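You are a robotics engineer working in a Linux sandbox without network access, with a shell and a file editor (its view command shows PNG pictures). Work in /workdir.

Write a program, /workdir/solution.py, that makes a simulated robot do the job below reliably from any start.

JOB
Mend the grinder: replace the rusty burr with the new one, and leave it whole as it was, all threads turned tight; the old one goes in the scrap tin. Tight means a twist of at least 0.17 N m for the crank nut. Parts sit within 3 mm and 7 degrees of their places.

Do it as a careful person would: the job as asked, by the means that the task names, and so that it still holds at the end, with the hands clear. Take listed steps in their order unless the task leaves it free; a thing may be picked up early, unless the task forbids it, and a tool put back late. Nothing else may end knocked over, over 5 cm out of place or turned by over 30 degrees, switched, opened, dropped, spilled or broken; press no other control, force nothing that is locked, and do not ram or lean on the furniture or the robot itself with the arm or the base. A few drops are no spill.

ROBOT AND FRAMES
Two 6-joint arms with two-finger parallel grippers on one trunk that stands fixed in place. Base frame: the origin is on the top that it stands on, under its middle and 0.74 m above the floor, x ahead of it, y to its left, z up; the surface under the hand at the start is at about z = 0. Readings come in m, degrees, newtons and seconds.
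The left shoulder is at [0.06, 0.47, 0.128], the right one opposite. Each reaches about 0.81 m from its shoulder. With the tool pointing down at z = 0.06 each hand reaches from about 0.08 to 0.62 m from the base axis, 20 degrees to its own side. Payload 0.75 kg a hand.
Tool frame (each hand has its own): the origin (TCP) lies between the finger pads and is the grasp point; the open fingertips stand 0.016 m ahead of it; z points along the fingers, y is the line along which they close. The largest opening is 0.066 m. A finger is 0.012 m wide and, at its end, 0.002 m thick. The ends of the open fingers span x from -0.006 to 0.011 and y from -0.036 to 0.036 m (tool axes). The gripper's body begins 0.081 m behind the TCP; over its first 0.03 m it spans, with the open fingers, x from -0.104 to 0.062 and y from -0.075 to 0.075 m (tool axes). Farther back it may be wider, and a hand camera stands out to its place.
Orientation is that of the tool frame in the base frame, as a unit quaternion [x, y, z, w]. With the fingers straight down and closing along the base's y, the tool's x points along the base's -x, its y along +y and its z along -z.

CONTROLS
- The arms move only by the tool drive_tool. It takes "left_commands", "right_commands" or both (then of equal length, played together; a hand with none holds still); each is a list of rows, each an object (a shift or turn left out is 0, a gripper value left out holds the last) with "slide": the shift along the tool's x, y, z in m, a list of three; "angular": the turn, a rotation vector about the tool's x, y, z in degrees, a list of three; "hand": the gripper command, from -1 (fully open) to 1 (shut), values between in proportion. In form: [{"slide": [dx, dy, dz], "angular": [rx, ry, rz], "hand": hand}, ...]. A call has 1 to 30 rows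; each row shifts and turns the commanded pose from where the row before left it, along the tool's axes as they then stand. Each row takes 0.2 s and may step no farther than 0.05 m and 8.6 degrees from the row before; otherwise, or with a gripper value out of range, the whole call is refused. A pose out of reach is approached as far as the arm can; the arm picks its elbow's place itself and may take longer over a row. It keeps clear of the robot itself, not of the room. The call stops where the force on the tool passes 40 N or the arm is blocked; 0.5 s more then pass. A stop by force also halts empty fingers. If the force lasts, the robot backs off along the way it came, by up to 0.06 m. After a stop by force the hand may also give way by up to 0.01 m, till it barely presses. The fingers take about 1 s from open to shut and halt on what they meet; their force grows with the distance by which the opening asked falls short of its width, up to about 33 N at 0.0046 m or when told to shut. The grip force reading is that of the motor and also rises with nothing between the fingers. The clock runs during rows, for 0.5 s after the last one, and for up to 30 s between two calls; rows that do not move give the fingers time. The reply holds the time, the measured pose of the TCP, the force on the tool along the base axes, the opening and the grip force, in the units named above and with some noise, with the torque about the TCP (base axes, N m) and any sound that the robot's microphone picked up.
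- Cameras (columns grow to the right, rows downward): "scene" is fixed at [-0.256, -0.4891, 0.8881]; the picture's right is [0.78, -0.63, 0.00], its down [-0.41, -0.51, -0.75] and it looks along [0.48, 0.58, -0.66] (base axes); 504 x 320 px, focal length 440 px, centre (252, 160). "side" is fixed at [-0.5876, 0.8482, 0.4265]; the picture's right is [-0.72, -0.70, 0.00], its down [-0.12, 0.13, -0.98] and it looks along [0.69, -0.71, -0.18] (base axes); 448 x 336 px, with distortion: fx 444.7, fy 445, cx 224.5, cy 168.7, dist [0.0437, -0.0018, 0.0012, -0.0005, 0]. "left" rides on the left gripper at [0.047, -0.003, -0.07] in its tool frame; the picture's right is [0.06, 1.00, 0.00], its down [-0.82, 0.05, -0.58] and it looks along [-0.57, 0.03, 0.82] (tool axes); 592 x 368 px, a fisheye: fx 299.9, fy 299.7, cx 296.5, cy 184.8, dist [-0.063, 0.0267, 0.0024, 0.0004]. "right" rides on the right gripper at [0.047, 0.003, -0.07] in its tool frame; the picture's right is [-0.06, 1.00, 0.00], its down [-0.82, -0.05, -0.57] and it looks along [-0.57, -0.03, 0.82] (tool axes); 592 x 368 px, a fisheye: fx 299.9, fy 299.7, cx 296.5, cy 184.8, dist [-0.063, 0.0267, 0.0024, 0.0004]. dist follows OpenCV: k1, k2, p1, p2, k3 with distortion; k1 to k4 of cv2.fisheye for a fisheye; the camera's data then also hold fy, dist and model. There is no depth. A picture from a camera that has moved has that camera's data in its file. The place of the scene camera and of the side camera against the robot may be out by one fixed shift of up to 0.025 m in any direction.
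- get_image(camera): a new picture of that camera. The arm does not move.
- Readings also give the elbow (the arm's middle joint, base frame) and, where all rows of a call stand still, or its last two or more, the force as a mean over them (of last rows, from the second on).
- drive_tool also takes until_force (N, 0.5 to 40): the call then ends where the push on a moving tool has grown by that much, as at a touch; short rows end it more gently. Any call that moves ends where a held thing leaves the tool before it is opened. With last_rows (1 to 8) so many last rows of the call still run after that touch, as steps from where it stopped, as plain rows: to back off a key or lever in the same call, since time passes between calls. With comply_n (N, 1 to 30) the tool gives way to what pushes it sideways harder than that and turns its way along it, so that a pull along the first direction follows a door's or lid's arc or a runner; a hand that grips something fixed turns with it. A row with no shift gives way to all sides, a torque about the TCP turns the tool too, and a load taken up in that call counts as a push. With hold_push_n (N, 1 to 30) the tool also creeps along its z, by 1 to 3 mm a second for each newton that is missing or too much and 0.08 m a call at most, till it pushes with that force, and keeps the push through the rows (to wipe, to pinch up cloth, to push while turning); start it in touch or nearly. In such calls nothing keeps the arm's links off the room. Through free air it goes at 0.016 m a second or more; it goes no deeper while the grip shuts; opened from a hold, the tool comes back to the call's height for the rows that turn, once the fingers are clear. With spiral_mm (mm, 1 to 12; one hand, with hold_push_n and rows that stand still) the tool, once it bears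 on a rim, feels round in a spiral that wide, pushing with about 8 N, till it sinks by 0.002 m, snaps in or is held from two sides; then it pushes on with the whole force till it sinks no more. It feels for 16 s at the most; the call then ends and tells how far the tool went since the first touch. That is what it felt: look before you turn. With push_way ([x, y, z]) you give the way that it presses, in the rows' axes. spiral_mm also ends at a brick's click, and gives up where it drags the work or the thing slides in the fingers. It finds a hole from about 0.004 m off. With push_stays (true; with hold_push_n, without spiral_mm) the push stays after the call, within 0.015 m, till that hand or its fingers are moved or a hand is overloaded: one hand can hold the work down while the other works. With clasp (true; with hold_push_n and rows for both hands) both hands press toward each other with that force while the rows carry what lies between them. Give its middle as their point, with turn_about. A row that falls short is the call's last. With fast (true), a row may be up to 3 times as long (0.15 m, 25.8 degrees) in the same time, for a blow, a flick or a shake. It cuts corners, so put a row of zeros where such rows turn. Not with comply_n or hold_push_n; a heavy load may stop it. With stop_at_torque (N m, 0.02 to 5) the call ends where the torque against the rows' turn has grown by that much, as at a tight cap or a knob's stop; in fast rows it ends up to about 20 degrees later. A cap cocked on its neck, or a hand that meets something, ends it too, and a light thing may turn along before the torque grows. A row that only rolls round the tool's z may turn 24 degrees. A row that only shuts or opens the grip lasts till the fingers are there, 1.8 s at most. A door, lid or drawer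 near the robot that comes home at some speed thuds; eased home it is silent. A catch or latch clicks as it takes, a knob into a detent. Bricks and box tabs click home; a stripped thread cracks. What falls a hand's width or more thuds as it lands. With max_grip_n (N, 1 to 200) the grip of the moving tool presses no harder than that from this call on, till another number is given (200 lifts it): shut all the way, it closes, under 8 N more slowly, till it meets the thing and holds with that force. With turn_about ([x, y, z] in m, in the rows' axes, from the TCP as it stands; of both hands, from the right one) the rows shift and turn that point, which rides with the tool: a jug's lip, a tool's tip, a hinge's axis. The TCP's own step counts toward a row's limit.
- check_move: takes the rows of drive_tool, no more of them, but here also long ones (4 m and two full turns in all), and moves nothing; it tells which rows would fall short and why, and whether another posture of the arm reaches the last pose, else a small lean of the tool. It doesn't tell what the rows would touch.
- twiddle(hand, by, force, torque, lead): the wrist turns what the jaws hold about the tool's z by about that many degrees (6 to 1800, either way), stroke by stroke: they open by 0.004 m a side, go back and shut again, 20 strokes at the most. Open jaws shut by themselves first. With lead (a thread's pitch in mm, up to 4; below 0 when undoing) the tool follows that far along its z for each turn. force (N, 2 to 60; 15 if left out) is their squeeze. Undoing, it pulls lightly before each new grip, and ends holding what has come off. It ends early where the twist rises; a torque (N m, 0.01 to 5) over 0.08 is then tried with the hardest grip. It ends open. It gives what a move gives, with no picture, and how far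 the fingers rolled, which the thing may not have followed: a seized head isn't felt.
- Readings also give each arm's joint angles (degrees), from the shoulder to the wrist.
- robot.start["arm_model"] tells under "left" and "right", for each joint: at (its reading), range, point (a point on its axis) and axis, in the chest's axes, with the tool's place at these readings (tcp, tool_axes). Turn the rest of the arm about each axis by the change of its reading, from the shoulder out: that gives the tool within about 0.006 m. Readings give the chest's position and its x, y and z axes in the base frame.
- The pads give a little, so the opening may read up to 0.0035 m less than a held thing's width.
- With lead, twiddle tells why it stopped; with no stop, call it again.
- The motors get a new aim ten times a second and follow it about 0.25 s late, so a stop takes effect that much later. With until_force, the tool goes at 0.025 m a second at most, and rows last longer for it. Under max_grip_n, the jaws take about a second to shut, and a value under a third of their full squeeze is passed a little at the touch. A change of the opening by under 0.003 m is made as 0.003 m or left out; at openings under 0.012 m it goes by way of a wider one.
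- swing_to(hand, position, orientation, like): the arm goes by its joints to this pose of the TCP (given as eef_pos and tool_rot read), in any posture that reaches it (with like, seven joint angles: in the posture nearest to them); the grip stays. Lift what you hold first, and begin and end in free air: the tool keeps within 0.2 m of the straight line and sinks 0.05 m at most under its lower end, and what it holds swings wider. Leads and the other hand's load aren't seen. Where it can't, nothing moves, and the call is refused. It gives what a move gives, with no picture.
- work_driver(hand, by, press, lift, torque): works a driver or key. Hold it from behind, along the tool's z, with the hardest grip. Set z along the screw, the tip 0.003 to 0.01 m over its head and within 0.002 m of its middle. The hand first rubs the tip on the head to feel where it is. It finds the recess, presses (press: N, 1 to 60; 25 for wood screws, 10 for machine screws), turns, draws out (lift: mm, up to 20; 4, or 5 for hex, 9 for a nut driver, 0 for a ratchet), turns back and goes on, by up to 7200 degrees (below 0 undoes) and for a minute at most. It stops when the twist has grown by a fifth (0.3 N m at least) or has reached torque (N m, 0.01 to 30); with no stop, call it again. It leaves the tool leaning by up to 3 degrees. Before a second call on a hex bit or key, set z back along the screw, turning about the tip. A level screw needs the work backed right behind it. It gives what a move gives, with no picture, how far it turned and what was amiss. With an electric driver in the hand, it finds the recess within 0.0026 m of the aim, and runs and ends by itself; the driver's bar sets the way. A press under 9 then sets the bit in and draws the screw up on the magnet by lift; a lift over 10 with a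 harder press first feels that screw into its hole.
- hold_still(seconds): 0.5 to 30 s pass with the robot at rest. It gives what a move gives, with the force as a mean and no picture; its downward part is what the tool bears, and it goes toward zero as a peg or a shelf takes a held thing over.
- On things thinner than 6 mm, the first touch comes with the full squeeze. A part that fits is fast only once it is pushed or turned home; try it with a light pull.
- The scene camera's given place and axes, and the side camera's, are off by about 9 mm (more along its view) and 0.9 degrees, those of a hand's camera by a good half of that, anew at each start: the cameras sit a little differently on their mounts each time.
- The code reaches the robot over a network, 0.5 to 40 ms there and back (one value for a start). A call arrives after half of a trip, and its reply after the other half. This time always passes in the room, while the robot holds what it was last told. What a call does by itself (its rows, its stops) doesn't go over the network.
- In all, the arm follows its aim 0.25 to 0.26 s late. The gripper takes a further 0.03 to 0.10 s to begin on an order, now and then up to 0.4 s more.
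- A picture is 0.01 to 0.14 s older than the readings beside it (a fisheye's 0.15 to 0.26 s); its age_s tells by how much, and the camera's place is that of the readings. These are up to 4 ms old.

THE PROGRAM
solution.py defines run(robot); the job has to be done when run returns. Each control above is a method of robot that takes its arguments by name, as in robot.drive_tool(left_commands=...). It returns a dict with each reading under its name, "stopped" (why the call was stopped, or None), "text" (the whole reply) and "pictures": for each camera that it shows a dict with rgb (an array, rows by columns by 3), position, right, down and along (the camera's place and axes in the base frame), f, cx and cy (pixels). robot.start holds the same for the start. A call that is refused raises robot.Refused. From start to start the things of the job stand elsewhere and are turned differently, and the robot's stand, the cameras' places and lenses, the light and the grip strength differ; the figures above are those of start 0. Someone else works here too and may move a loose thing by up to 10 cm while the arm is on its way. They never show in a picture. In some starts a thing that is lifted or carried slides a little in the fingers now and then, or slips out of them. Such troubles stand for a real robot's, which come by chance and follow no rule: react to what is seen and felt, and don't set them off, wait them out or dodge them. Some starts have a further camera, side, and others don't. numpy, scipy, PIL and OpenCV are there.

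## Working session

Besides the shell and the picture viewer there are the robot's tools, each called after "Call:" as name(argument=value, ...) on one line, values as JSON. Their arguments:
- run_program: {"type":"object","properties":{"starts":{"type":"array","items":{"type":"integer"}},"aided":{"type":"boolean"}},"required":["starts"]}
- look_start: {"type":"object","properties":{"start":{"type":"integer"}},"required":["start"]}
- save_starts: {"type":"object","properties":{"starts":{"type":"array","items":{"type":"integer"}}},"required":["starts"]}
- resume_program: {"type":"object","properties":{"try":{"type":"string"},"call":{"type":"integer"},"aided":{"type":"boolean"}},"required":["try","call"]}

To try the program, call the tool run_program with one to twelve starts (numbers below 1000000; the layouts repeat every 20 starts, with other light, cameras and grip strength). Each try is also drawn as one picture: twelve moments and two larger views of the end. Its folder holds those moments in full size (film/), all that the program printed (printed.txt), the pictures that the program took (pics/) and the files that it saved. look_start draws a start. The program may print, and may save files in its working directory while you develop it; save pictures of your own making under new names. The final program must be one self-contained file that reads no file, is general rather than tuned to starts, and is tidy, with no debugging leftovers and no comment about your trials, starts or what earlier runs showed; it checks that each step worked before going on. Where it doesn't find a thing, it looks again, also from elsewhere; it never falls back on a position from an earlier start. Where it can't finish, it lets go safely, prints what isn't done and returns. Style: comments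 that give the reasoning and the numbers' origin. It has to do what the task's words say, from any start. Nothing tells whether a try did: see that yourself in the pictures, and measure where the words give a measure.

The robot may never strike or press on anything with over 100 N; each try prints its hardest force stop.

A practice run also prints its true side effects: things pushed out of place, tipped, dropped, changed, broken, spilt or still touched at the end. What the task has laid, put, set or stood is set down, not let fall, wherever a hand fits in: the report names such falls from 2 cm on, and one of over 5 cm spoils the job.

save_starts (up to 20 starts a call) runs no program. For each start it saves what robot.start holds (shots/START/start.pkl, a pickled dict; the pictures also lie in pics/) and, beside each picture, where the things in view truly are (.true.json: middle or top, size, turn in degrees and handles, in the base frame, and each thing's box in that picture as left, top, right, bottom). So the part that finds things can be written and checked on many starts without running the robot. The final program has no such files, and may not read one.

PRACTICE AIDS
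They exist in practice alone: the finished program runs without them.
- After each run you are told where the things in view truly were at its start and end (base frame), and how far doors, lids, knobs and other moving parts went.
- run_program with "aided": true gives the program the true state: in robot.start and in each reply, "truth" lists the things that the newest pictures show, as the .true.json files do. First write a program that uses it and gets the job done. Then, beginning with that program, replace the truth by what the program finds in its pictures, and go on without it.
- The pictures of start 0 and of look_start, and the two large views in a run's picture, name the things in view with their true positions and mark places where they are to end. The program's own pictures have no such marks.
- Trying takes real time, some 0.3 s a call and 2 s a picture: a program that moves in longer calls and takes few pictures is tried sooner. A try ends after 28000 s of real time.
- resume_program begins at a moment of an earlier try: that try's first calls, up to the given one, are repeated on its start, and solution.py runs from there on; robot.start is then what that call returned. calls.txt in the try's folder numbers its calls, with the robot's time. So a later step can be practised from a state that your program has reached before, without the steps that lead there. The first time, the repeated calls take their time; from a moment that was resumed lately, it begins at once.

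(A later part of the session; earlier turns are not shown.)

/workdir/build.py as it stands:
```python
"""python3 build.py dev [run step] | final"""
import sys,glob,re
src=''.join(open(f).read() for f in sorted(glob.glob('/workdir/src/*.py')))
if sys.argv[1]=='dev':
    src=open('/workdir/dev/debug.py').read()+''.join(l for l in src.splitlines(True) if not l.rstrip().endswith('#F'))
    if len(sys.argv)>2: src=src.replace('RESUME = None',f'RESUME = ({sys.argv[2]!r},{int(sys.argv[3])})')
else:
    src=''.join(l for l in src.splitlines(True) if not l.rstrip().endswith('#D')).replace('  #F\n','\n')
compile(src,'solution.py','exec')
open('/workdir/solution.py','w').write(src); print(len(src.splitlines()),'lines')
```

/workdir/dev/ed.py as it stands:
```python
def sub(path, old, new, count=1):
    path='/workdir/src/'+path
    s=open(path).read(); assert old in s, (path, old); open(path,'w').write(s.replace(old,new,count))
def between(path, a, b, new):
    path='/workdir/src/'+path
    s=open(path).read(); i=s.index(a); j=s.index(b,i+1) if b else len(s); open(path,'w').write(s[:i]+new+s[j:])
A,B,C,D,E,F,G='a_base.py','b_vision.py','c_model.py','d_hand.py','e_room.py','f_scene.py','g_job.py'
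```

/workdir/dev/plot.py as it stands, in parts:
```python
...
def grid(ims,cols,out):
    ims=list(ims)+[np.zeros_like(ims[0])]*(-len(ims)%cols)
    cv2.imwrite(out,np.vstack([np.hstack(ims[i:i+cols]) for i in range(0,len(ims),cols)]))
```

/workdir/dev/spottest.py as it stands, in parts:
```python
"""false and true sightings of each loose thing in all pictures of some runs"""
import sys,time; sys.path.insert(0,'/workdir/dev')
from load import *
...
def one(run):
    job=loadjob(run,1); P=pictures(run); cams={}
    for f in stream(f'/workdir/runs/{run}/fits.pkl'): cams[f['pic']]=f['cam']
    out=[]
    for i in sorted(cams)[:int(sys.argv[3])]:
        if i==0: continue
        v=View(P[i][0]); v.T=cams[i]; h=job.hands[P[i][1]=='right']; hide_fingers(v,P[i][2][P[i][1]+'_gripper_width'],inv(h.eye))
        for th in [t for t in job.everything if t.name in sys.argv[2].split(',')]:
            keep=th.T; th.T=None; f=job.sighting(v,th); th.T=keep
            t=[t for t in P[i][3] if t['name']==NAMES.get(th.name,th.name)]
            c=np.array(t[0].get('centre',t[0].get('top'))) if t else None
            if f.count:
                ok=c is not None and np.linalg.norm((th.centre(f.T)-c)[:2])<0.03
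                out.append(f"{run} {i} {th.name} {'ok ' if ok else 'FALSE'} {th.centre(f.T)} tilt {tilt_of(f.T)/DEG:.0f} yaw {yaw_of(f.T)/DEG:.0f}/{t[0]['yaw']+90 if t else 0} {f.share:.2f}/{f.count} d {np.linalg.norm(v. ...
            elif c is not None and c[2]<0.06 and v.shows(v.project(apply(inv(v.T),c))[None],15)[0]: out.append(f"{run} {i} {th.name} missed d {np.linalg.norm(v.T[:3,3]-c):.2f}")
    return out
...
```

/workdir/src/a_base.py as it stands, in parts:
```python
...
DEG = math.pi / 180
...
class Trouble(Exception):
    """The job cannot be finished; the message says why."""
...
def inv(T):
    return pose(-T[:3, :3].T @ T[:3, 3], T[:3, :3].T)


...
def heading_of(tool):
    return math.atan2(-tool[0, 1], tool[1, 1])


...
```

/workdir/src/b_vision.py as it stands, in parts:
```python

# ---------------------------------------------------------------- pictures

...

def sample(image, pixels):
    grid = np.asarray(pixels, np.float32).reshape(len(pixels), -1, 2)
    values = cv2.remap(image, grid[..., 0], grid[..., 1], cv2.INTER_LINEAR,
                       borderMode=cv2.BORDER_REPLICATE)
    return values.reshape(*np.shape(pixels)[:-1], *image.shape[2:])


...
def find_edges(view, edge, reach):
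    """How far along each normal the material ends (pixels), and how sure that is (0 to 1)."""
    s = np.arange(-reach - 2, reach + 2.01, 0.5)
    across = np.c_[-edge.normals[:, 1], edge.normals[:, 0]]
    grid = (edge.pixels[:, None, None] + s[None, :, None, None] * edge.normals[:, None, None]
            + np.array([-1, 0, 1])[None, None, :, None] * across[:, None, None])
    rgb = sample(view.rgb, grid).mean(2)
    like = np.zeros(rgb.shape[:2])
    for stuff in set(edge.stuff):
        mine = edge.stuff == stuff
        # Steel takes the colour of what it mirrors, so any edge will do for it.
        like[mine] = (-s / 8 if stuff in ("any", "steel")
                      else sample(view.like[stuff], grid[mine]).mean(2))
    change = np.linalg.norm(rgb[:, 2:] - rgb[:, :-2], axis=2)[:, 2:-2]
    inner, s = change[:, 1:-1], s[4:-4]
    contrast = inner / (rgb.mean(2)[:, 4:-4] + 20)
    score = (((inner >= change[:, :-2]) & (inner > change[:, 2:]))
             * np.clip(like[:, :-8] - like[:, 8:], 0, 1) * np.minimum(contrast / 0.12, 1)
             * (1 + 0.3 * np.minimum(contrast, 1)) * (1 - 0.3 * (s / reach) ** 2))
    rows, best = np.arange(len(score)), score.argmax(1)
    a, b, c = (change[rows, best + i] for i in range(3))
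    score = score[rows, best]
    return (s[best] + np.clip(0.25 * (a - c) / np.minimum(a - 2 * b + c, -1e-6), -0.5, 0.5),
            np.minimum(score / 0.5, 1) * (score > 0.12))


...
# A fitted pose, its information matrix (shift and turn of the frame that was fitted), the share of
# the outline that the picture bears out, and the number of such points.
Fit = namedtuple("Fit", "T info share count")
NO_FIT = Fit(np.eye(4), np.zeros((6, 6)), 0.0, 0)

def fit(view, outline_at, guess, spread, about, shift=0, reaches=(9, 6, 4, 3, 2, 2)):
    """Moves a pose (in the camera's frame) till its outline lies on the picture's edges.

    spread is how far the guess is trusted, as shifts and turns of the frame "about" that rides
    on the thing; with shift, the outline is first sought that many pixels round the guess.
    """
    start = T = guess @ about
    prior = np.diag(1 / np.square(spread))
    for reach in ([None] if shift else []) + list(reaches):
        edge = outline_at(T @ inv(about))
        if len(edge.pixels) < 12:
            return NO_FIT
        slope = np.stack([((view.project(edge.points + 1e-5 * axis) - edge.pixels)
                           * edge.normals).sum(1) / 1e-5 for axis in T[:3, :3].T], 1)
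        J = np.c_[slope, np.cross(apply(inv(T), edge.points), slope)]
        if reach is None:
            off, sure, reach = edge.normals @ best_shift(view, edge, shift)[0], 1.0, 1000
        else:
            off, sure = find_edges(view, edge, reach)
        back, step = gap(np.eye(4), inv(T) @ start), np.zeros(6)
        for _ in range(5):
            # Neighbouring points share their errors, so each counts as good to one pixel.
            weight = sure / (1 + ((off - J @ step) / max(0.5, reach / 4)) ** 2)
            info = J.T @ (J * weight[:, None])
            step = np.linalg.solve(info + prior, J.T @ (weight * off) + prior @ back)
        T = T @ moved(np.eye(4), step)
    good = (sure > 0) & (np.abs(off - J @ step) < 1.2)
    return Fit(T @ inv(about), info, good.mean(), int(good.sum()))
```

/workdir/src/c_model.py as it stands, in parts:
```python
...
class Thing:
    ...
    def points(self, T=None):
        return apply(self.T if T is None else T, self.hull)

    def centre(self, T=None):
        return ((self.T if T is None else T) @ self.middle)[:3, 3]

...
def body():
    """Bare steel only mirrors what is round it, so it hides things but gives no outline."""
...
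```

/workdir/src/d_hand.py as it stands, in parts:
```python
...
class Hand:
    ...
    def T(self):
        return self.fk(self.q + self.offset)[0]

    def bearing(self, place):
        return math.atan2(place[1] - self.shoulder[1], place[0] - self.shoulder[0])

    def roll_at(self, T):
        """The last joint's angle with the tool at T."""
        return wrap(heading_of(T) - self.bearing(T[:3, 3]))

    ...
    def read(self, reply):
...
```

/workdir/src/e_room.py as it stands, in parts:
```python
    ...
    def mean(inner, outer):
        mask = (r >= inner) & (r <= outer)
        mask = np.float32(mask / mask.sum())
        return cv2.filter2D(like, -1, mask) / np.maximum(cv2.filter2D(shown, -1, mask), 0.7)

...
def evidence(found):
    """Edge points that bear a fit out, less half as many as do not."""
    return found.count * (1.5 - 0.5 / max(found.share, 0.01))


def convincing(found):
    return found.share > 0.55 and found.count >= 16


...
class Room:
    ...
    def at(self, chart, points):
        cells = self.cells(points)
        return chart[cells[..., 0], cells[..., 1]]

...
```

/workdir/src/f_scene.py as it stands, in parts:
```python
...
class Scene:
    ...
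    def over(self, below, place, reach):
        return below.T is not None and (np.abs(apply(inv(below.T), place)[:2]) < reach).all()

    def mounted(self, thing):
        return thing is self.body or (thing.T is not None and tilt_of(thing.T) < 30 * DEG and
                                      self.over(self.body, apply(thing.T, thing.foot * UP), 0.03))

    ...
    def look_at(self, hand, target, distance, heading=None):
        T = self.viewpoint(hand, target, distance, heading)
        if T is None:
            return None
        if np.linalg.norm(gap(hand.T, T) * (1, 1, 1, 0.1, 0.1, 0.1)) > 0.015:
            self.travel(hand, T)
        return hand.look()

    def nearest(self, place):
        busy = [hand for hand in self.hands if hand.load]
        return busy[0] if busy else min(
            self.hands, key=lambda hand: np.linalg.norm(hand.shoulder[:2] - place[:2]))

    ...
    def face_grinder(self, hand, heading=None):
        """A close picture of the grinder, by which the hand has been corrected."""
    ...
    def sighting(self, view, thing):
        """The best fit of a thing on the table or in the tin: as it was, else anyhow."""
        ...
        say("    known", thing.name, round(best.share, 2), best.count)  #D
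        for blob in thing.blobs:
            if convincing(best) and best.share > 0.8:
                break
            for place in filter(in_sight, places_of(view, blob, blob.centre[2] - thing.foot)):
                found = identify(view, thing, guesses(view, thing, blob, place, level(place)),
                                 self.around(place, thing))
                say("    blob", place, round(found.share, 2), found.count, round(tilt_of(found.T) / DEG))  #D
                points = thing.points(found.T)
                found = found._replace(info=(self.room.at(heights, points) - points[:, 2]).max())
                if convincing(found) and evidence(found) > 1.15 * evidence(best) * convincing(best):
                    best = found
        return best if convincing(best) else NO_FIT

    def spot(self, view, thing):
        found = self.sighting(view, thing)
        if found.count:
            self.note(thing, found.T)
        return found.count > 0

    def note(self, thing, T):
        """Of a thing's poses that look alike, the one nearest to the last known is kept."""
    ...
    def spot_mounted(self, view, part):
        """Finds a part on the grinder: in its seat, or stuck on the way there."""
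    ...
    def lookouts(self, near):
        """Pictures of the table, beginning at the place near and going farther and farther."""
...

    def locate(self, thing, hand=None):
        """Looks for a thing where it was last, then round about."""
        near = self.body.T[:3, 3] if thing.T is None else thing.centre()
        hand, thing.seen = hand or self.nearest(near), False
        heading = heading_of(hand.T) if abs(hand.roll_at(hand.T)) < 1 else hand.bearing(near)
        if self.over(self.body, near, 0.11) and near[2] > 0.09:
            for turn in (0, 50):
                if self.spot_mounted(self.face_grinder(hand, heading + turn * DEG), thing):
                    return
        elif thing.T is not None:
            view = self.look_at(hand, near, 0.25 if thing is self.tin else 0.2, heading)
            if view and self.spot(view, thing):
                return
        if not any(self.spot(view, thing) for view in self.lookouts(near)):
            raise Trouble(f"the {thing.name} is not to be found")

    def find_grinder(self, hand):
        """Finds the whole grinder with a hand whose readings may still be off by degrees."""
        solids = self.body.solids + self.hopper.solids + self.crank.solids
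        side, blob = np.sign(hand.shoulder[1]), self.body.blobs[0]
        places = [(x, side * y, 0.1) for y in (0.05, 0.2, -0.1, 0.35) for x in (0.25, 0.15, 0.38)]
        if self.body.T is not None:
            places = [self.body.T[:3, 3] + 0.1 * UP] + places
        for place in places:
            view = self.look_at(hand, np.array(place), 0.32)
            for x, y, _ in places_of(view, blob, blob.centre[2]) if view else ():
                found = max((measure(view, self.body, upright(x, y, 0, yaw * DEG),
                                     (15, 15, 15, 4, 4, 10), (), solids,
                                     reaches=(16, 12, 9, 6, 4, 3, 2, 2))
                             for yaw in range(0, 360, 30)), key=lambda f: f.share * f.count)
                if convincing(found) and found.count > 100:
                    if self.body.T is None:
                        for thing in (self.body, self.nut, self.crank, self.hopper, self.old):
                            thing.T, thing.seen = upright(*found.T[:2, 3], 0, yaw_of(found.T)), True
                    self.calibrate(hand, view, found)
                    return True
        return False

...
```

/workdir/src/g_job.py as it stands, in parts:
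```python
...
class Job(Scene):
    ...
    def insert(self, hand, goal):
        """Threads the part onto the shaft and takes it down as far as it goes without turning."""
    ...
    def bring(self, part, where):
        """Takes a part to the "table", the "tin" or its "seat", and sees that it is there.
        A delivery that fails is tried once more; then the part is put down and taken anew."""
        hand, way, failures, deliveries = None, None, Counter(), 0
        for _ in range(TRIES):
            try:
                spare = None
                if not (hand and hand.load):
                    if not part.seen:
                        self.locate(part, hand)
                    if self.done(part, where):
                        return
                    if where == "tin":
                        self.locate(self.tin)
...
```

```bash
cd /workdir; cat > /tmp/e6.py <<'EOF'
import sys,re; sys.path.insert(0,'/workdir/dev')
from ed import *
sub(F,'''                points = thing.points(found.T)
                found = found._replace(info=(self.room.at(heights, points) - points[:, 2]).max())
''','')
sub(B,'''the outline that the picture bears out, and the number of such points.
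Fit = namedtuple("Fit", "T info share count")
NO_FIT = Fit(np.eye(4), np.zeros((6, 6)), 0.0, 0)''','''the outline that the picture bears out, the number of such points, and whether that is proof.
Fit = namedtuple("Fit", "T info share count sure")
NO_FIT = Fit(np.eye(4), np.zeros((6, 6)), 0.0, 0, False)''')
sub(B,'''    return Fit(T @ inv(about), info, good.mean(), int(good.sum()))''','''    # Where any edge will do, print and clutter bear out more of an outline by chance.
    chance = 0.55 + 0.17 * np.isin(edge.stuff, LOOSE).mean()
    return Fit(T @ inv(about), info, good.mean(), int(good.sum()),
               good.mean() > chance and good.sum() >= 16)''')
sub(B,'''        # Steel takes the colour of what it mirrors, so any edge will do for it.
        like[mine] = (-s / 8 if stuff in ("any", "steel")
                      else sample(view.like[stuff], grid[mine]).mean(2))
''','''        like[mine] = -s / 8 if stuff in LOOSE else sample(view.like[stuff], grid[mine]).mean(2)
''')
sub(B,'''def sample(image''','''# Steel takes the colour of what it mirrors, so any edge will do for it.
LOOSE = ("any", "steel")


def sample(image''')
sub(B,"}\n\n\n# Steel","}\n# Steel")
between(E,"def convincing","# -------","")
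for f in (E,F,G):
    p='/workdir/src/'+f; s=open(p).read(); s=re.sub(r'convincing\((\w+)\)',r'\1.sure',s); open(p,'w').write(s)
between(F,"    def locate(self","    def find_grinder",'''    def confirm(self, hand, thing):
        """A close look, which tells a thing from a chance likeness to it."""
        place = thing.centre()
        heading = heading_of(hand.T) if abs(hand.roll_at(hand.T)) < 1 else None
        view = self.look_at(hand, place, 0.25 if thing is self.tin else 0.2, heading)
        found = self.sighting(view, thing) if view else NO_FIT
        if evidence(found) > 30:
            self.note(thing, found.T)
        return evidence(found) > 30

    def locate(self, thing, hand=None):
        """Looks for a thing where it was last, then round about."""
        near = self.body.T[:3, 3] if thing.T is None else thing.centre()
        hand, thing.seen = hand or self.nearest(near), False
        if self.over(self.body, near, 0.11) and near[2] > 0.09:
            heading = heading_of(hand.T) if abs(hand.roll_at(hand.T)) < 1 else hand.bearing(near)
            for turn in (0, 50):
                if self.spot_mounted(self.face_grinder(hand, heading + turn * DEG), thing):
                    return
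        elif thing.T is not None and self.confirm(hand, thing):
            return
        for view in self.lookouts(near):
            if self.spot(view, thing) and self.confirm(self.nearest(thing.centre()), thing):
                return
        raise Trouble(f"the {thing.name} is not to be found")

''')
sub(F,'''            if found.count:
                self.note(thing, found.T)
            else:''','''            if evidence(found) > 40:
                self.note(thing, found.T)
            else:''')
sub(G,'''        hand, way, failures, deliveries = None, None, Counter(), 0
''','''        hand, way, failures, deliveries = None, None, Counter(), 0
        part.seen &= self.mounted(part)
''')
s=open('/workdir/dev/spottest.py').read()
s=s.replace(''' in {f.info*1000:.0f}")''',''' ev {evidence(f):.0f}")''')
open('/workdir/dev/spottest.py','w').write(s)
EOF
python3 /tmp/e6.py; python3 build.py dev; grep -n "sure" src/*.py | cut -c1-170; OMP_NUM_THREADS=1 python3 dev/idtest.py 0,1 | awk '{print}' | cut -c1-120
```

```text
1994 lines
src/b_vision.py:232:    """How far along each normal the material ends (pixels), and how sure that is (0 to 1)."""
src/b_vision.py:270:Fit = namedtuple("Fit", "T info share count sure")
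src/b_vision.py:290:            off, sure, reach = edge.normals @ best_shift(view, edge, shift)[0], 1.0, 1000
src/b_vision.py:292:            off, sure = find_edges(view, edge, reach)
src/b_vision.py:296:            weight = sure / (1 + ((off - J @ step) / max(0.5, reach / 4)) ** 2)
src/b_vision.py:300:    good = (sure > 0) & (np.abs(off - J @ step) < 1.2)
src/c_model.py:19:    """Something to be found in pictures. Its sizes are in mm, measured in close pictures; those
src/d_hand.py:6:# Friction lets each joint stand anywhere within this band round its command (measured by
src/e_room.py:59:        return measure(view, thing, T, (8, 8, 3, tilt, tilt, 10), others,
src/e_room.py:74:def measure(view, thing, guess, spread, others=(), solids=None, about=None, **options):
src/f_scene.py:15:        # How unsure the joint offsets of both arms are, and the grinder's x, y and turn.
src/f_scene.py:158:            found = measure(view, self.body, self.body.T, (4, 4, 4, 1.5, 1.5, 1.5), others, solids,
src/f_scene.py:160:            if found.sure and found.count > 60:
src/f_scene.py:193:            if best.sure and best.share > 0.8:
src/f_scene.py:199:                if found.sure and evidence(found) > 1.15 * evidence(best) * best.sure:
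src/f_scene.py:201:        return best if best.sure else NO_FIT
src/f_scene.py:230:                found = measure(view, part, guess, (0.6, 0.6, 3, 2, 2, 8), others, about=about)
src/f_scene.py:231:                best = max(best, found, key=lambda f: f.share * f.sure)
src/f_scene.py:234:        if best.sure:
src/f_scene.py:239:        return best.sure
src/f_scene.py:242:        """Measures how the part sits in the fingers. They centre it between them and keep it
src/f_scene.py:251:                found = measure(view, part, hand.T @ held, (3, 1, 3, 1, 4, 3), others,
src/f_scene.py:253:                best = max(best, found, key=lambda f: f.share * f.sure)
src/f_scene.py:256:        if best.sure:
src/f_scene.py:260:        return best.sure
src/f_scene.py:313:                found = max((measure(view, self.body, upright(x, y, 0, yaw * DEG),
src/f_scene.py:317:                if found.sure and found.count > 100:
023_start10 crank 0 t75 -> 75 err [-7.  0.  1.] share 0.92 n 79 blob 0 6.0s 
023_start10 crank 1 t75 -> 76 err [-7. -1. -1.] share 0.69 n 84 blob 0 7.4s 
023_start11 crank 0 t75 -> 75 err [-9.  7. -0.] share 0.87 n 77 blob 3 3.0s 
023_start11 crank 1 t75 -> 75 err [-7.  6. -5.] share 0.88 n 106 blob 0 3.5s 
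023_start14 crank 0 t75 -> 75 err [-2.  0. -4.] share 0.99 n 89 blob 0 4.4s 
023_start14 crank 1 t75 -> 75 err [-2.  1. -4.] share 0.97 n 113 blob 0 3.6s 
023_start15 crank 0 t75 -> 76 err [-0.  2. -2.] share 0.95 n 82 blob 0 3.1s 
023_start15 crank 1 t75 -> 75 err [-1.  2. -7.] share 0.96 n 112 blob 0 3.7s 
023_start17 crank 0 t75 -> 75 err [ 1. -0.  1.] share 0.93 n 74 blob 0 3.1s 
023_start17 crank 1 t75 -> 76 err [ 1.  0. -2.] share 0.83 n 96 blob 1 8.7s 
023_start2 crank 0 t0 -> 0 err [-3. -1. -1.] share 1.00 n 58 blob 0 5.5s 
023_start2 crank 1 t0 -> 0 err [-3. -0. -1.] share 0.98 n 84 blob 0 9.6s 
023_start4 crank 0 t75 -> 75 err [-0. -0. -3.] share 0.92 n 78 blob 0 3.0s 
023_start4 crank 1 t75 -> 81 err [-1.  1. -1.] share 0.81 n 105 blob 0 4.9s 
023_start5 crank 0 t147 -> 148 err [-4.  3.  2.] share 0.96 n 76 blob 4 7.1s 
023_start5 crank 1 t147 -> 145 err [-5.  2.  0.] share 0.96 n 107 blob 0 5.1s 
023_start7 crank 0 t75 -> 75 err [ 4. -1.  1.] share 0.94 n 76 blob 0 3.0s 
023_start7 crank 1 t75 -> 75 err [ 6. -1.  2.] share 0.78 n 86 blob 0 5.1s 
023_start9 crank 0 t75 -> 75 err [ 1. -1.  0.] share 0.96 n 89 blob 2 3.1s 
023_start9 crank 1 t75 -> 75 err [-0. -1. -1.] share 0.91 n 117 blob 0 3.7s 
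023_start10 crank nut 0 t90 -> 88 err [-7.  1. -1.] share 0.83 n 25 blob 0 0.5s 
023_start10 crank nut 1 t90 -> 90 err [-8.  1. -1.] share 0.82 n 33 blob 0 0.5s 
023_start11 crank nut 0 t42 -> 43 err [-16.   4.  -2.] share 0.77 n 27 blob 0 0.4s BAD
023_start11 crank nut 1 t42 -> 43 err [-15.   5.  -1.] share 0.63 n 31 blob 0 0.4s BAD
023_start13 crank nut 0 t167 -> 180 err [ 5.  2. -2.] share 0.92 n 46 blob 0 0.5s BAD
023_start13 crank nut 1 t167 -> 180 err [ 4.  1. -2.] share 0.91 n 48 blob 0 0.5s BAD
023_start14 crank nut 0 t180 -> 180 err [-2.  0.  0.] share 0.79 n 37 blob 0 0.4s 
023_start14 crank nut 1 t180 -> 180 err [-2. -0.  3.] share 0.82 n 56 blob 0 0.4s 
023_start15 crank nut 0 t0 -> 11 err [1. 8. 3.] share 0.91 n 32 blob 0 0.5s 
023_start15 crank nut 1 t0 -> 0 err [-1.  5. -0.] share 0.91 n 41 blob 0 0.5s 
023_start17 crank nut 0 t180 -> 180 err [0. 1. 1.] share 0.87 n 40 blob 0 0.5s 
023_start17 crank nut 1 t180 -> 180 err [-2.  0.  3.] share 0.94 n 63 blob 0 0.5s 
023_start2 crank nut 0 t90 -> 90 err [-4. -0. -0.] share 0.71 n 25 blob 0 0.5s 
023_start2 crank nut 1 t90 -> 90 err [-6. -3. -1.] share 0.81 n 29 blob 0 0.4s 
023_start4 crank nut 0 t94 -> 90 err [1. 9. 2.] share 0.91 n 30 blob 0 0.4s 
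023_start4 crank nut 1 t94 -> 94 err [-0.  8.  3.] share 0.97 n 39 blob 0 0.4s 
023_start5 crank nut 0 t180 -> 180 err [-3.  2. -0.] share 0.81 n 35 blob 0 0.4s 
023_start5 crank nut 1 t180 -> 180 err [-7.  2.  1.] share 0.87 n 53 blob 0 0.5s 
023_start7 crank nut 0 t122 -> 90 err [ 8. -3. -2.] share 0.83 n 19 blob 0 0.4s BAD
023_start7 crank nut 1 t122 -> 43 err [ 9.  1. -5.] share 0.86 n 19 blob 0 0.5s BAD
023_start9 crank nut 0 t90 -> 90 err [ 3.  3. -1.] share 0.90 n 35 blob 0 0.5s 
023_start9 crank nut 1 t90 -> 180 err [ 6.  5. -5.] share 0.67 n 43 blob 0 0.5s BAD
023_start10 hopper 0 t157 -> 156 err [-6.  0. -2.] share 0.83 n 180 blob 0 1.6s 
023_start10 hopper 1 t157 -> 157 err [-7. -1. -1.] share 0.74 n 217 blob 0 2.0s 
023_start11 hopper 0 t156 -> 157 err [-9.  1. -5.] share 0.78 n 140 blob 0 1.7s 
023_start11 hopper 1 t156 -> 157 err [-10.   2.  -5.] share 0.88 n 220 blob 0 2.2s 
023_start14 hopper 0 t0 -> 0 err [-1. -0. -3.] share 0.93 n 155 blob 0 1.6s 
023_start14 hopper 1 t0 -> 1 err [-2. -0. -2.] share 0.91 n 225 blob 0 2.2s 
023_start15 hopper 0 t0 -> 1 err [-0. -3. -6.] share 0.95 n 153 blob 0 1.7s 
023_start15 hopper 1 t0 -> 1 err [-3. -2. -4.] share 0.91 n 224 blob 0 2.2s 
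023_start17 hopper 0 t180 -> 179 err [-0.  3. -5.] share 0.82 n 155 blob 0 1.6s 
023_start17 hopper 1 t180 -> 179 err [-2.  3. -4.] share 0.83 n 222 blob 0 2.2s 
023_start2 hopper 0 t178 -> 180 err [-4.  0. -2.] share 0.82 n 160 blob 0 1.8s 
023_start2 hopper 1 t178 -> 180 err [-5.  0. -1.] share 0.85 n 235 blob 0 2.2s 
023_start4 hopper 0 t0 -> 1 err [-2. -1. -2.] share 0.94 n 152 blob 0 1.6s 
023_start4 hopper 1 t0 -> 1 err [-3.  1. -1.] share 0.90 n 218 blob 0 2.2s 
023_start5 hopper 0 t157 -> 157 err [-2.  0. -6.] share 0.82 n 157 blob 0 1.7s 
023_start5 hopper 1 t157 -> 157 err [-2.  0. -4.] share 0.80 n 232 blob 0 2.1s 
023_start7 hopper 0 t0 -> 0 err [ 4.  2. -4.] share 0.92 n 148 blob 0 1.6s 
023_start7 hopper 1 t0 -> 1 err [ 4.  1. -2.] share 0.88 n 208 blob 0 2.1s 
023_start9 hopper 0 t180 -> 180 err [ 2.  5. -1.] share 0.73 n 139 blob 0 1.7s 
023_start9 hopper 1 t180 NOBLOB
023_start10 new burr 0 t180 -> 180 err [-8. -2.  2.] share 0.83 n 69 blob 0 1.3s 
023_start10 new burr 1 t180 -> 180 err [-5. -1. -2.] share 0.79 n 88 blob 0 1.5s 
023_start11 new burr 0 t180 -> 180 err [-10.   3.  -2.] share 0.82 n 67 blob 0 1.3s 
023_start11 new burr 1 t180 -> 179 err [ -6.   2. -10.] share 0.74 n 81 blob 0 1.5s 
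023_start14 new burr 0 t180 -> 180 err [-3. -0. -2.] share 0.93 n 78 blob 0 1.4s 
023_start14 new burr 1 t180 -> 179 err [-2. -1. -4.] share 0.79 n 95 blob 0 1.5s 
023_start17 new burr 0 t180 -> 180 err [-2.  3.  1.] share 0.86 n 74 blob 0 1.3s 
023_start17 new burr 1 t180 -> 180 err [ 1.  1. -5.] share 0.75 n 83 blob 0 1.5s 
023_start5 new burr 0 t180 -> 180 err [ 1. -2.  2.] share 0.63 n 54 blob 0 1.3s 
023_start5 new burr 1 t180 -> 180 err [-1. -0. -4.] share 0.69 n 74 blob 0 1.5s 
023_start9 new burr 0 t180 -> 180 err [-1.  4. -2.] share 0.84 n 70 blob 0 1.2s 
023_start9 new burr 1 t180 -> 179 err [ 1.  3. -4.] share 0.83 n 99 blob 0 1.5s 
023_start10 rusty burr 0 t0 -> 1 err [-5.  2. -2.] share 0.97 n 104 blob 0 1.1s 
023_start10 rusty burr 1 t0 -> 0 err [-7.  1. -1.] share 0.97 n 138 blob 0 1.5s 
023_start11 rusty burr 0 t180 -> 180 err [-7.  3. -1.] share 0.90 n 76 blob 0 1.3s 
023_start11 rusty burr 1 t180 -> 180 err [-7.  5. -1.] share 0.94 n 106 blob 0 1.5s 
023_start14 rusty burr 0 t180 -> 180 err [-2. -0. -1.] share 0.96 n 80 blob 0 1.3s 
023_start14 rusty burr 1 t180 -> 180 err [-3. -1. -1.] share 0.93 n 105 blob 0 1.5s 
023_start4 rusty burr 0 t0 -> 0 err [ 1.  1. -1.] share 0.91 n 101 blob 0 1.2s 
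023_start4 rusty burr 1 t0 -> 0 err [-0.  2.  1.] share 0.88 n 129 blob 0 1.5s 
023_start5 rusty burr 0 t90 -> 90 err [-4. -1. -4.] share 0.91 n 69 blob 0 0.9s 
023_start5 rusty burr 1 t90 -> 90 err [-3.  0. -3.] share 0.70 n 69 blob 0 1.0s 
023_start7 rusty burr 0 t178 -> 180 err [ 6.  1. -3.] share 0.93 n 79 blob 0 1.3s 
023_start7 rusty burr 1 t178 -> 180 err [ 6.  1. -3.] share 0.88 n 101 blob 0 2.3s 
023_start9 rusty burr 0 t180 -> 180 err [ 1.  1. -2.] share 0.94 n 81 blob 0 1.2s 
023_start9 rusty burr 1 t180 -> 179 err [ 1.  1. -0.] share 0.90 n 102 blob 0 1.4s 
```

```bash
cd /workdir && ls && wc -l src/*.py && cat build.py && cat src/a_base.py src/b_vision.py
```

```text
build.py
dev
mont.py
old
pics
runs
shots
show.py
solution.py
src
src_v1
src_v2_mid
start0
v
   99 src/a_base.py
  304 src/b_vision.py
  210 src/c_model.py
  271 src/d_hand.py
  213 src/e_room.py
  352 src/f_scene.py
  483 src/g_job.py
 1932 total
"""python3 build.py dev [run step] | final"""
import sys,glob,re
src=''.join(open(f).read() for f in sorted(glob.glob('/workdir/src/*.py')))
if sys.argv[1]=='dev':
    src=open('/workdir/dev/debug.py').read()+''.join(l for l in src.splitlines(True) if not l.rstrip().endswith('#F'))
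    if len(sys.argv)>2: src=src.replace('RESUME = None',f'RESUME = ({sys.argv[2]!r},{int(sys.argv[3])})')
else:
    src=''.join(l for l in src.splitlines(True) if not l.rstrip().endswith('#D')).replace('  #F\n','\n')
compile(src,'solution.py','exec')
open('/workdir/solution.py','w').write(src); print(len(src.splitlines()),'lines')
import contextlib
import functools
import itertools
import math
from collections import Counter, namedtuple

import cv2
import numpy as np
from scipy.optimize import least_squares, nnls
from scipy.spatial.transform import Rotation

MM = 0.001
DEG = math.pi / 180
UP = np.array([0.0, 0.0, 1.0])


class Trouble(Exception):
    """The job cannot be finished; the message says why."""


class Setback(Trouble):
    """A step went wrong in a way that a fresh look and another try may mend."""


# ---------------------------------------------------------------- poses (4 x 4 matrices)

def rot(vector):
    return cv2.Rodrigues(np.asarray(vector, float))[0]


def rotvec(R):
    axis = np.array([R[2, 1] - R[1, 2], R[0, 2] - R[2, 0], R[1, 0] - R[0, 1]]) / 2
    sine, cosine = np.linalg.norm(axis), (np.trace(R) - 1) / 2
    if cosine < -0.9:
        return Rotation.from_matrix(R).as_rotvec()
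    return axis if sine < 1e-9 else axis * math.atan2(sine, cosine) / sine


def pose(place=(0, 0, 0), R=None):
    T = np.eye(4)
    T[:3, 3] = place
    if R is not None:
        T[:3, :3] = R
    return T


def upright(x, y, z, yaw=0.0):
    return pose((x, y, z), rot(yaw * UP))


def inv(T):
    return pose(-T[:3, :3].T @ T[:3, 3], T[:3, :3].T)


def apply(T, points):
    return np.asarray(points) @ T[:3, :3].T + T[:3, 3]


def gap(A, B):
    """Shift and turn, along the outer frame's axes, that take pose A to pose B."""
    return np.r_[B[:3, 3] - A[:3, 3], rotvec(B[:3, :3] @ A[:3, :3].T)]


def moved(T, step):
    return pose(T[:3, 3] + step[:3], rot(step[3:]) @ T[:3, :3])


def raised(T, height):
    return pose(height * UP) @ T


def yaw_of(T):
    return math.atan2(T[1, 0] - T[0, 1], T[0, 0] + T[1, 1])


def heading_of(tool):
    return math.atan2(-tool[0, 1], tool[1, 1])


def tilt_of(T):
    return math.acos(min(1.0, max(-1.0, T[2, 2])))


def wrap(angle, period=2 * math.pi):
    return (angle + period / 2) % period - period / 2


def toward(angle):
    return np.array([math.cos(angle), math.sin(angle), 0.0])


def square_up(axes):
    u, _, v = np.linalg.svd(np.array(axes, float).T)
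    return u @ v


def downward(heading, lean=0.0):
    """Fingers down, the hand camera looking toward heading, the fingers leaning that way."""
    return rot(heading * UP) @ rot([0, -lean, 0]) @ np.diag([-1.0, 1.0, -1.0])


# ---------------------------------------------------------------- pictures

# Colour of each material as log(r/g), log(g/b) and log brightness, then their spreads, in a
# picture that is balanced on the table top.
COLOURS = {
    "table": ((0.12, 0.29, 5.10), (0.045, 0.07, 0.25)),
    "wood": ((0.41, 0.50, 4.60), (0.09, 0.13, 0.42)),
    "green": ((-0.50, 0.36, 3.75), (0.25, 0.18, 0.55)),
    "brass": ((0.33, 1.40, 4.30), (0.13, 0.40, 0.60)),
    "black": ((0.09, 0.10, 3.75), (0.09, 0.11, 0.42)),
    "red": ((1.35, 0.12, 4.20), (0.35, 0.18, 0.45)),
    "rust": ((0.49, 0.28, 3.95), (0.09, 0.09, 0.45)),
    "steel": ((0.06, 0.08, 5.00), (0.07, 0.09, 0.42)),
}
# Steel takes the colour of what it mirrors, so any edge will do for it.
LOOSE = ("any", "steel")


def sample(image, pixels):
    grid = np.asarray(pixels, np.float32).reshape(len(pixels), -1, 2)
    values = cv2.remap(image, grid[..., 0], grid[..., 1], cv2.INTER_LINEAR,
                       borderMode=cv2.BORDER_REPLICATE)
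    return values.reshape(*np.shape(pixels)[:-1], *image.shape[2:])


class View:
    """One picture with its lens, and for each material how well each pixel matches it."""

    def __init__(self, picture):
        raw = np.asarray(picture["rgb"], np.float32)
        self.height, self.width = raw.shape[:2]
        self.focal = np.array([picture["f"], picture.get("fy", picture["f"])])
        self.centre = np.array([picture["cx"], picture["cy"]])
        self.dist = np.asarray(picture.get("dist", np.zeros(5)), float)
        self.fisheye = picture.get("model") == "fisheye"
        self.T = pose(picture["position"],
                      square_up([picture["right"], picture["down"], picture["along"]]))
        self.rgb = cv2.GaussianBlur(raw, (0, 0), 0.6)
        logs = np.log(self.rgb + 8)
        colour = np.dstack([logs[..., 0] - logs[..., 1], logs[..., 1] - logs[..., 2],
                            np.log(self.rgb.mean(2) + 8)])
        table = np.float32(COLOURS["table"][0])
        on_table = (np.abs(colour - table) < (0.13, 0.14, 0.45)).all(2) & (raw.max(2) < 252)
        if on_table.mean() > 0.04:
            colour -= np.median(colour[on_table], 0) - table
        self.colour = colour
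        like = {name: np.exp(-0.5 * (((colour - np.float32(mean)) / np.float32(spread)) ** 2)
                             .sum(2)) / np.float32(np.prod(spread))
                for name, (mean, spread) in COLOURS.items()}
        total = sum(like.values()) + 0.02
        self.like = {name: value / total for name, value in like.items()}
        self.blurred = {name: cv2.GaussianBlur(like, (0, 0), 1.5) for name, like in self.like.items()}
        self.hidden = np.zeros(raw.shape[:2], np.uint8)

    def project(self, points):
        """Pixels of points given in the camera's frame."""
        X, k = np.asarray(points, float), self.dist
        if self.fisheye:
            r = np.hypot(X[..., 0], X[..., 1]) + 1e-12
            t = np.minimum(np.arctan2(r, X[..., 2]), 1.5)
            t2 = t * t
            bent = t * (1 + t2 * (k[0] + t2 * (k[1] + t2 * (k[2] + t2 * k[3]))))
            return X[..., :2] * (bent / r)[..., None] * self.focal + self.centre
        xy = X[..., :2] / np.maximum(X[..., 2:], 1e-3)
        r2 = np.minimum((xy ** 2).sum(-1, keepdims=True), 2)
        return xy * (1 + r2 * (k[0] + r2 * k[1])) * self.focal + self.centre

    def rays(self, pixels):
        """Unit rays in the camera's frame."""
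        xy, k = (np.asarray(pixels, float) - self.centre) / self.focal, self.dist
        t = r = np.linalg.norm(xy, axis=-1, keepdims=True) + 1e-12
        for _ in range(6):
            t2 = t * t
            higher = t2 * (k[2] + t2 * k[3]) if self.fisheye else 0
            t = r / (1 + t2 * (k[0] + t2 * (k[1] + higher)))
        if not self.fisheye:
            t = np.arctan(t)
        return np.concatenate([xy / r * np.sin(t), np.cos(t)], -1)

    def shows(self, pixels, margin=4):
        inside = ((pixels > margin) & (pixels < (self.width - 1 - margin,
                                                 self.height - 1 - margin))).all(-1)
        return inside & (sample(self.hidden, pixels) == 0)

    def match(self, stuff, points):
        """How much the picture looks like a material at points of the room, and which it shows."""
        pixels = self.project(apply(inv(self.T), points))
        shown = self.shows(pixels)
        return sample(self.like[stuff], pixels) * shown, shown


# ---------------------------------------------------------------- solids and their outlines

class Lathe:
    """A profile of (radius, height) points in mm, swept round an upright axis. rims are the
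    points that make an edge. Those of a sharp solid show even against its own material."""

    def __init__(self, stuff, profile, rims=None, at=(0, 0), sharp=False):
        self.stuff, self.sharp, self.profile = stuff, sharp, np.array(profile, float) * MM
        self.rims = range(len(profile)) if rims is None else rims
        self.at = np.array([*at, 0]) * MM
        self.centre = self.at + self.profile[:, 1].mean() * UP
        self.hull = self.at + np.array([r * toward(a) + z * UP for r, z in self.profile
                                        for a in np.arange(0, 6.2, 0.4 if r > 0.015 else 1)])

    def hit(self, eye, rays):
        o, (dx, dy, dz) = eye - self.at, rays.T
        best = np.full(len(rays), np.inf)
        with np.errstate(divide="ignore", invalid="ignore"):
            for (r0, z0), (r1, z1) in zip(self.profile[:-1], self.profile[1:]):
                if z0 == z1:
                    t = (z0 - o[2]) / dz
                    r = np.hypot(o[0] + t * dx, o[1] + t * dy)
                    best = np.where((t > 0) & (t < best) & ((r - r0) * (r - r1) <= 0), t, best)
                    continue
                slope = (r1 - r0) / (z1 - z0)
                r = r0 + slope * (o[2] - z0)
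                a = dx * dx + dy * dy - (slope * dz) ** 2
                b = o[0] * dx + o[1] * dy - r * slope * dz
                root = np.sqrt(b * b - a * (o[0] ** 2 + o[1] ** 2 - r * r))
                for t in ((-b - root) / a, (-b + root) / a):
                    z = o[2] + t * dz
                    best = np.where((t > 0) & (t < best) & ((z - z0) * (z - z1) <= 0), t, best)
        return best

    def edges(self, eye, step):
        """Points and tangents of the rims, and of the flanks where the sight grazes them."""
        o, points, tangents = eye - self.at, [np.zeros((0, 3))], [np.zeros((0, 3))]
        for r, z in self.profile[list(self.rims)]:
            a = np.linspace(0, 2 * np.pi, max(16, int(2 * np.pi * r / step)), endpoint=False)
            points.append(np.c_[r * np.cos(a), r * np.sin(a), np.full(len(a), z)])
            tangents.append(np.c_[-np.sin(a), np.cos(a), 0 * a])
        for (r0, z0), (r1, z1) in zip(self.profile[:-1], self.profile[1:]):
            if abs(z1 - z0) < 2 * MM:
                continue
            graze = (r0 + (r1 - r0) / (z1 - z0) * (o[2] - z0)) / (math.hypot(*o[:2]) + 1e-9)
            if abs(graze) > 0.98:
                continue
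            count = max(1, int(abs(z1 - z0) / step))
            for side in (-1, 1):
                out = toward(math.atan2(o[1], o[0]) + side * math.acos(graze))
                a, b = r0 * out + z0 * UP, r1 * out + z1 * UP
                points.append(a + np.outer((np.arange(count) + 0.5) / count, b - a))
                tangents.append(np.tile((b - a) / np.linalg.norm(b - a), (count, 1)))
        return np.vstack(points) + self.at, np.vstack(tangents)


class Box:
    """A block between the given x, y and z limits in mm."""

    def __init__(self, stuff, x, y, z, sharp=False):
        self.stuff, self.sharp = stuff, sharp
        self.low, self.high = np.array([x, y, z], float).T * MM
        self.centre = (self.low + self.high) / 2
        self.hull = np.stack(np.meshgrid(*[np.linspace(a, b, 2 + int((b - a) / 0.02)) for a, b
                                           in zip(self.low, self.high)]), -1).reshape(-1, 3)

    def hit(self, eye, rays):
        with np.errstate(divide="ignore", invalid="ignore"):
            a, b = (self.low - eye) / rays, (self.high - eye) / rays
        near, far = np.minimum(a, b).max(1), np.maximum(a, b).min(1)
        return np.where((near <= far) & (near > 0), near, np.inf)

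    def edges(self, eye, step):
        points, tangents = [], []
        for i, j, k in ((0, 1, 2), (1, 2, 0), (2, 0, 1)):
            length = self.high[i] - self.low[i]
            count = int(length / step)
            for a in (self.low, self.high):
                for b in (self.low, self.high):
                    line = np.zeros((count, 3))
                    line[:, i] = self.low[i] + (np.arange(count) + 0.5) / max(count, 1) * length
                    line[:, j], line[:, k] = a[j], b[k]
                    points.append(line)
                    tangents.append(np.tile(np.eye(3)[i], (count, 1)))
        return np.vstack(points), np.vstack(tangents)


def cast(items, rays):
    """Depth and index (-1: none) of the first of the (solid, pose) items that each ray meets."""
    depths = np.array([solid.hit(inv(T)[:3, 3], rays @ T[:3, :3]) for solid, T in items])
    first = depths.min(0)
    return first, np.where(np.isfinite(first), depths.argmin(0), -1)


# Edge points in the camera's frame, their pixels, outward normals and the material within.
Outline = namedtuple("Outline", "points pixels normals stuff")


def normals_of(view, points, tangents):
    pixels = view.project(points)
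    along = view.project(points + 1e-4 * tangents) - pixels
    along /= np.linalg.norm(along, axis=1, keepdims=True) + 1e-12
    return pixels, np.c_[along[:, 1], -along[:, 0]]


def outline(view, solids, T, others=(), spacing=5):
    """Visible edges of solids at pose T where the material changes; others may hide them."""
    eye = inv(T)[:3, 3]
    step = spacing * np.linalg.norm(eye - solids[0].centre) / view.focal[0]
    found = [solid.edges(eye, step) for solid in solids]
    owner = np.concatenate([np.full(len(points), i) for i, (points, _) in enumerate(found)])
    points = apply(T, np.vstack([points for points, _ in found]))
    pixels, normals = normals_of(view, points, np.vstack([t for _, t in found]) @ T[:3, :3].T)
    keep = view.shows(pixels)
    if not keep.any():
        return Outline(*[np.zeros((0, n)) for n in (3, 2, 2)], np.zeros(0, str))
    owner, points, pixels, normals = owner[keep], points[keep], pixels[keep], normals[keep]
    items = [(solid, T) for solid in solids] + list(others)
    depth, index = cast(items, view.rays(np.vstack([pixels, pixels + normals, pixels - normals])))
    depth, (_, ahead, behind) = depth[:len(pixels)], np.split(index, 3)
    flip = (ahead == owner) & (behind != owner)
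    normals[flip] *= -1
    inner, outer = np.where(flip, ahead, behind), np.where(flip, behind, ahead)
    stuff = np.array([solid.stuff for solid, _ in items] + ["none"])
    covered = np.linalg.norm(points, axis=1) - depth
    border = ((covered < 4 * MM) & (inner == owner) & (stuff[inner] != stuff[outer])
              & (stuff[inner] != "mirror"))
    crease = (covered < MM) & np.array([solid.sharp for solid in solids])[owner]
    keep = np.r_[np.flatnonzero(border), np.flatnonzero(crease)]
    # Edges that are seen one upon another count once.
    keep = keep[np.unique(pixels[keep] // 3 @ (1, 1000), return_index=True)[1]]
    return Outline(points[keep], pixels[keep], normals[keep],
                   np.where(border, stuff[inner], "any")[keep])


# ---------------------------------------------------------------- fitting outlines to a picture

def find_edges(view, edge, reach):
    """How far along each normal the material ends (pixels), and how sure that is (0 to 1)."""
    s = np.arange(-reach - 2, reach + 2.01, 0.5)
    across = np.c_[-edge.normals[:, 1], edge.normals[:, 0]]
    grid = (edge.pixels[:, None, None] + s[None, :, None, None] * edge.normals[:, None, None]
            + np.array([-1, 0, 1])[None, None, :, None] * across[:, None, None])
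    rgb = sample(view.rgb, grid).mean(2)
    like = np.zeros(rgb.shape[:2])
    for stuff in set(edge.stuff):
        mine = edge.stuff == stuff
        like[mine] = -s / 8 if stuff in LOOSE else sample(view.like[stuff], grid[mine]).mean(2)
    change = np.linalg.norm(rgb[:, 2:] - rgb[:, :-2], axis=2)[:, 2:-2]
    inner, s = change[:, 1:-1], s[4:-4]
    contrast = inner / (rgb.mean(2)[:, 4:-4] + 20)
    score = (((inner >= change[:, :-2]) & (inner > change[:, 2:]))
             * np.clip(like[:, :-8] - like[:, 8:], 0, 1) * np.minimum(contrast / 0.12, 1)
             * (1 + 0.3 * np.minimum(contrast, 1)) * (1 - 0.3 * (s / reach) ** 2))
    rows, best = np.arange(len(score)), score.argmax(1)
    a, b, c = (change[rows, best + i] for i in range(3))
    score = score[rows, best]
    return (s[best] + np.clip(0.25 * (a - c) / np.minimum(a - 2 * b + c, -1e-6), -0.5, 0.5),
            np.minimum(score / 0.5, 1) * (score > 0.12))


def best_shift(view, edge, reach):
    """The shift in pixels that lays an outline best over its materials, and how well it lies."""
    steps = np.linspace(-reach, reach, 2 * int(reach / 2.5) + 1) * (reach >= 2.5)
    shifts = np.stack(np.meshgrid(steps, steps), -1).reshape(-1, 2)
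    total = np.zeros(len(shifts))
    for stuff in set(edge.stuff) - {"any"}:
        mine = np.flatnonzero(edge.stuff == stuff)
        some, like = mine[::max(1, len(mine) // 60)], view.blurred[stuff]
        at, out = edge.pixels[some][:, None] + shifts, 3 * edge.normals[some][:, None]
        total += len(mine) ** 0.5 * (sample(like, at - out) - sample(like, at + out)).mean(0)
    return shifts[total.argmax()], total.max()


# A fitted pose, its information matrix (shift and turn of the frame that was fitted), the share of
# the outline that the picture bears out, the number of such points, and whether that is proof.
Fit = namedtuple("Fit", "T info share count sure")
NO_FIT = Fit(np.eye(4), np.zeros((6, 6)), 0.0, 0, False)


def fit(view, outline_at, guess, spread, about, shift=0, reaches=(9, 6, 4, 3, 2, 2)):
    """Moves a pose (in the camera's frame) till its outline lies on the picture's edges.

    spread is how far the guess is trusted, as shifts and turns of the frame "about" that rides
    on the thing; with shift, the outline is first sought that many pixels round the guess.
    """
    start = T = guess @ about
    prior = np.diag(1 / np.square(spread))
    for reach in ([None] if shift else []) + list(reaches):
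        edge = outline_at(T @ inv(about))
        if len(edge.pixels) < 12:
            return NO_FIT
        slope = np.stack([((view.project(edge.points + 1e-5 * axis) - edge.pixels)
                           * edge.normals).sum(1) / 1e-5 for axis in T[:3, :3].T], 1)
        J = np.c_[slope, np.cross(apply(inv(T), edge.points), slope)]
        if reach is None:
            off, sure, reach = edge.normals @ best_shift(view, edge, shift)[0], 1.0, 1000
        else:
            off, sure = find_edges(view, edge, reach)
        back, step = gap(np.eye(4), inv(T) @ start), np.zeros(6)
        for _ in range(5):
            # Neighbouring points share their errors, so each counts as good to one pixel.
            weight = sure / (1 + ((off - J @ step) / max(0.5, reach / 4)) ** 2)
            info = J.T @ (J * weight[:, None])
            step = np.linalg.solve(info + prior, J.T @ (weight * off) + prior @ back)
        T = T @ moved(np.eye(4), step)
    good = (sure > 0) & (np.abs(off - J @ step) < 1.2)
    # Where any edge will do, print and clutter bear out more of an outline by chance.
    chance = 0.55 + 0.17 * np.isin(edge.stuff, LOOSE).mean()
    return Fit(T @ inv(about), info, good.mean(), int(good.sum()),
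               good.mean() > chance and good.sum() >= 16)
```

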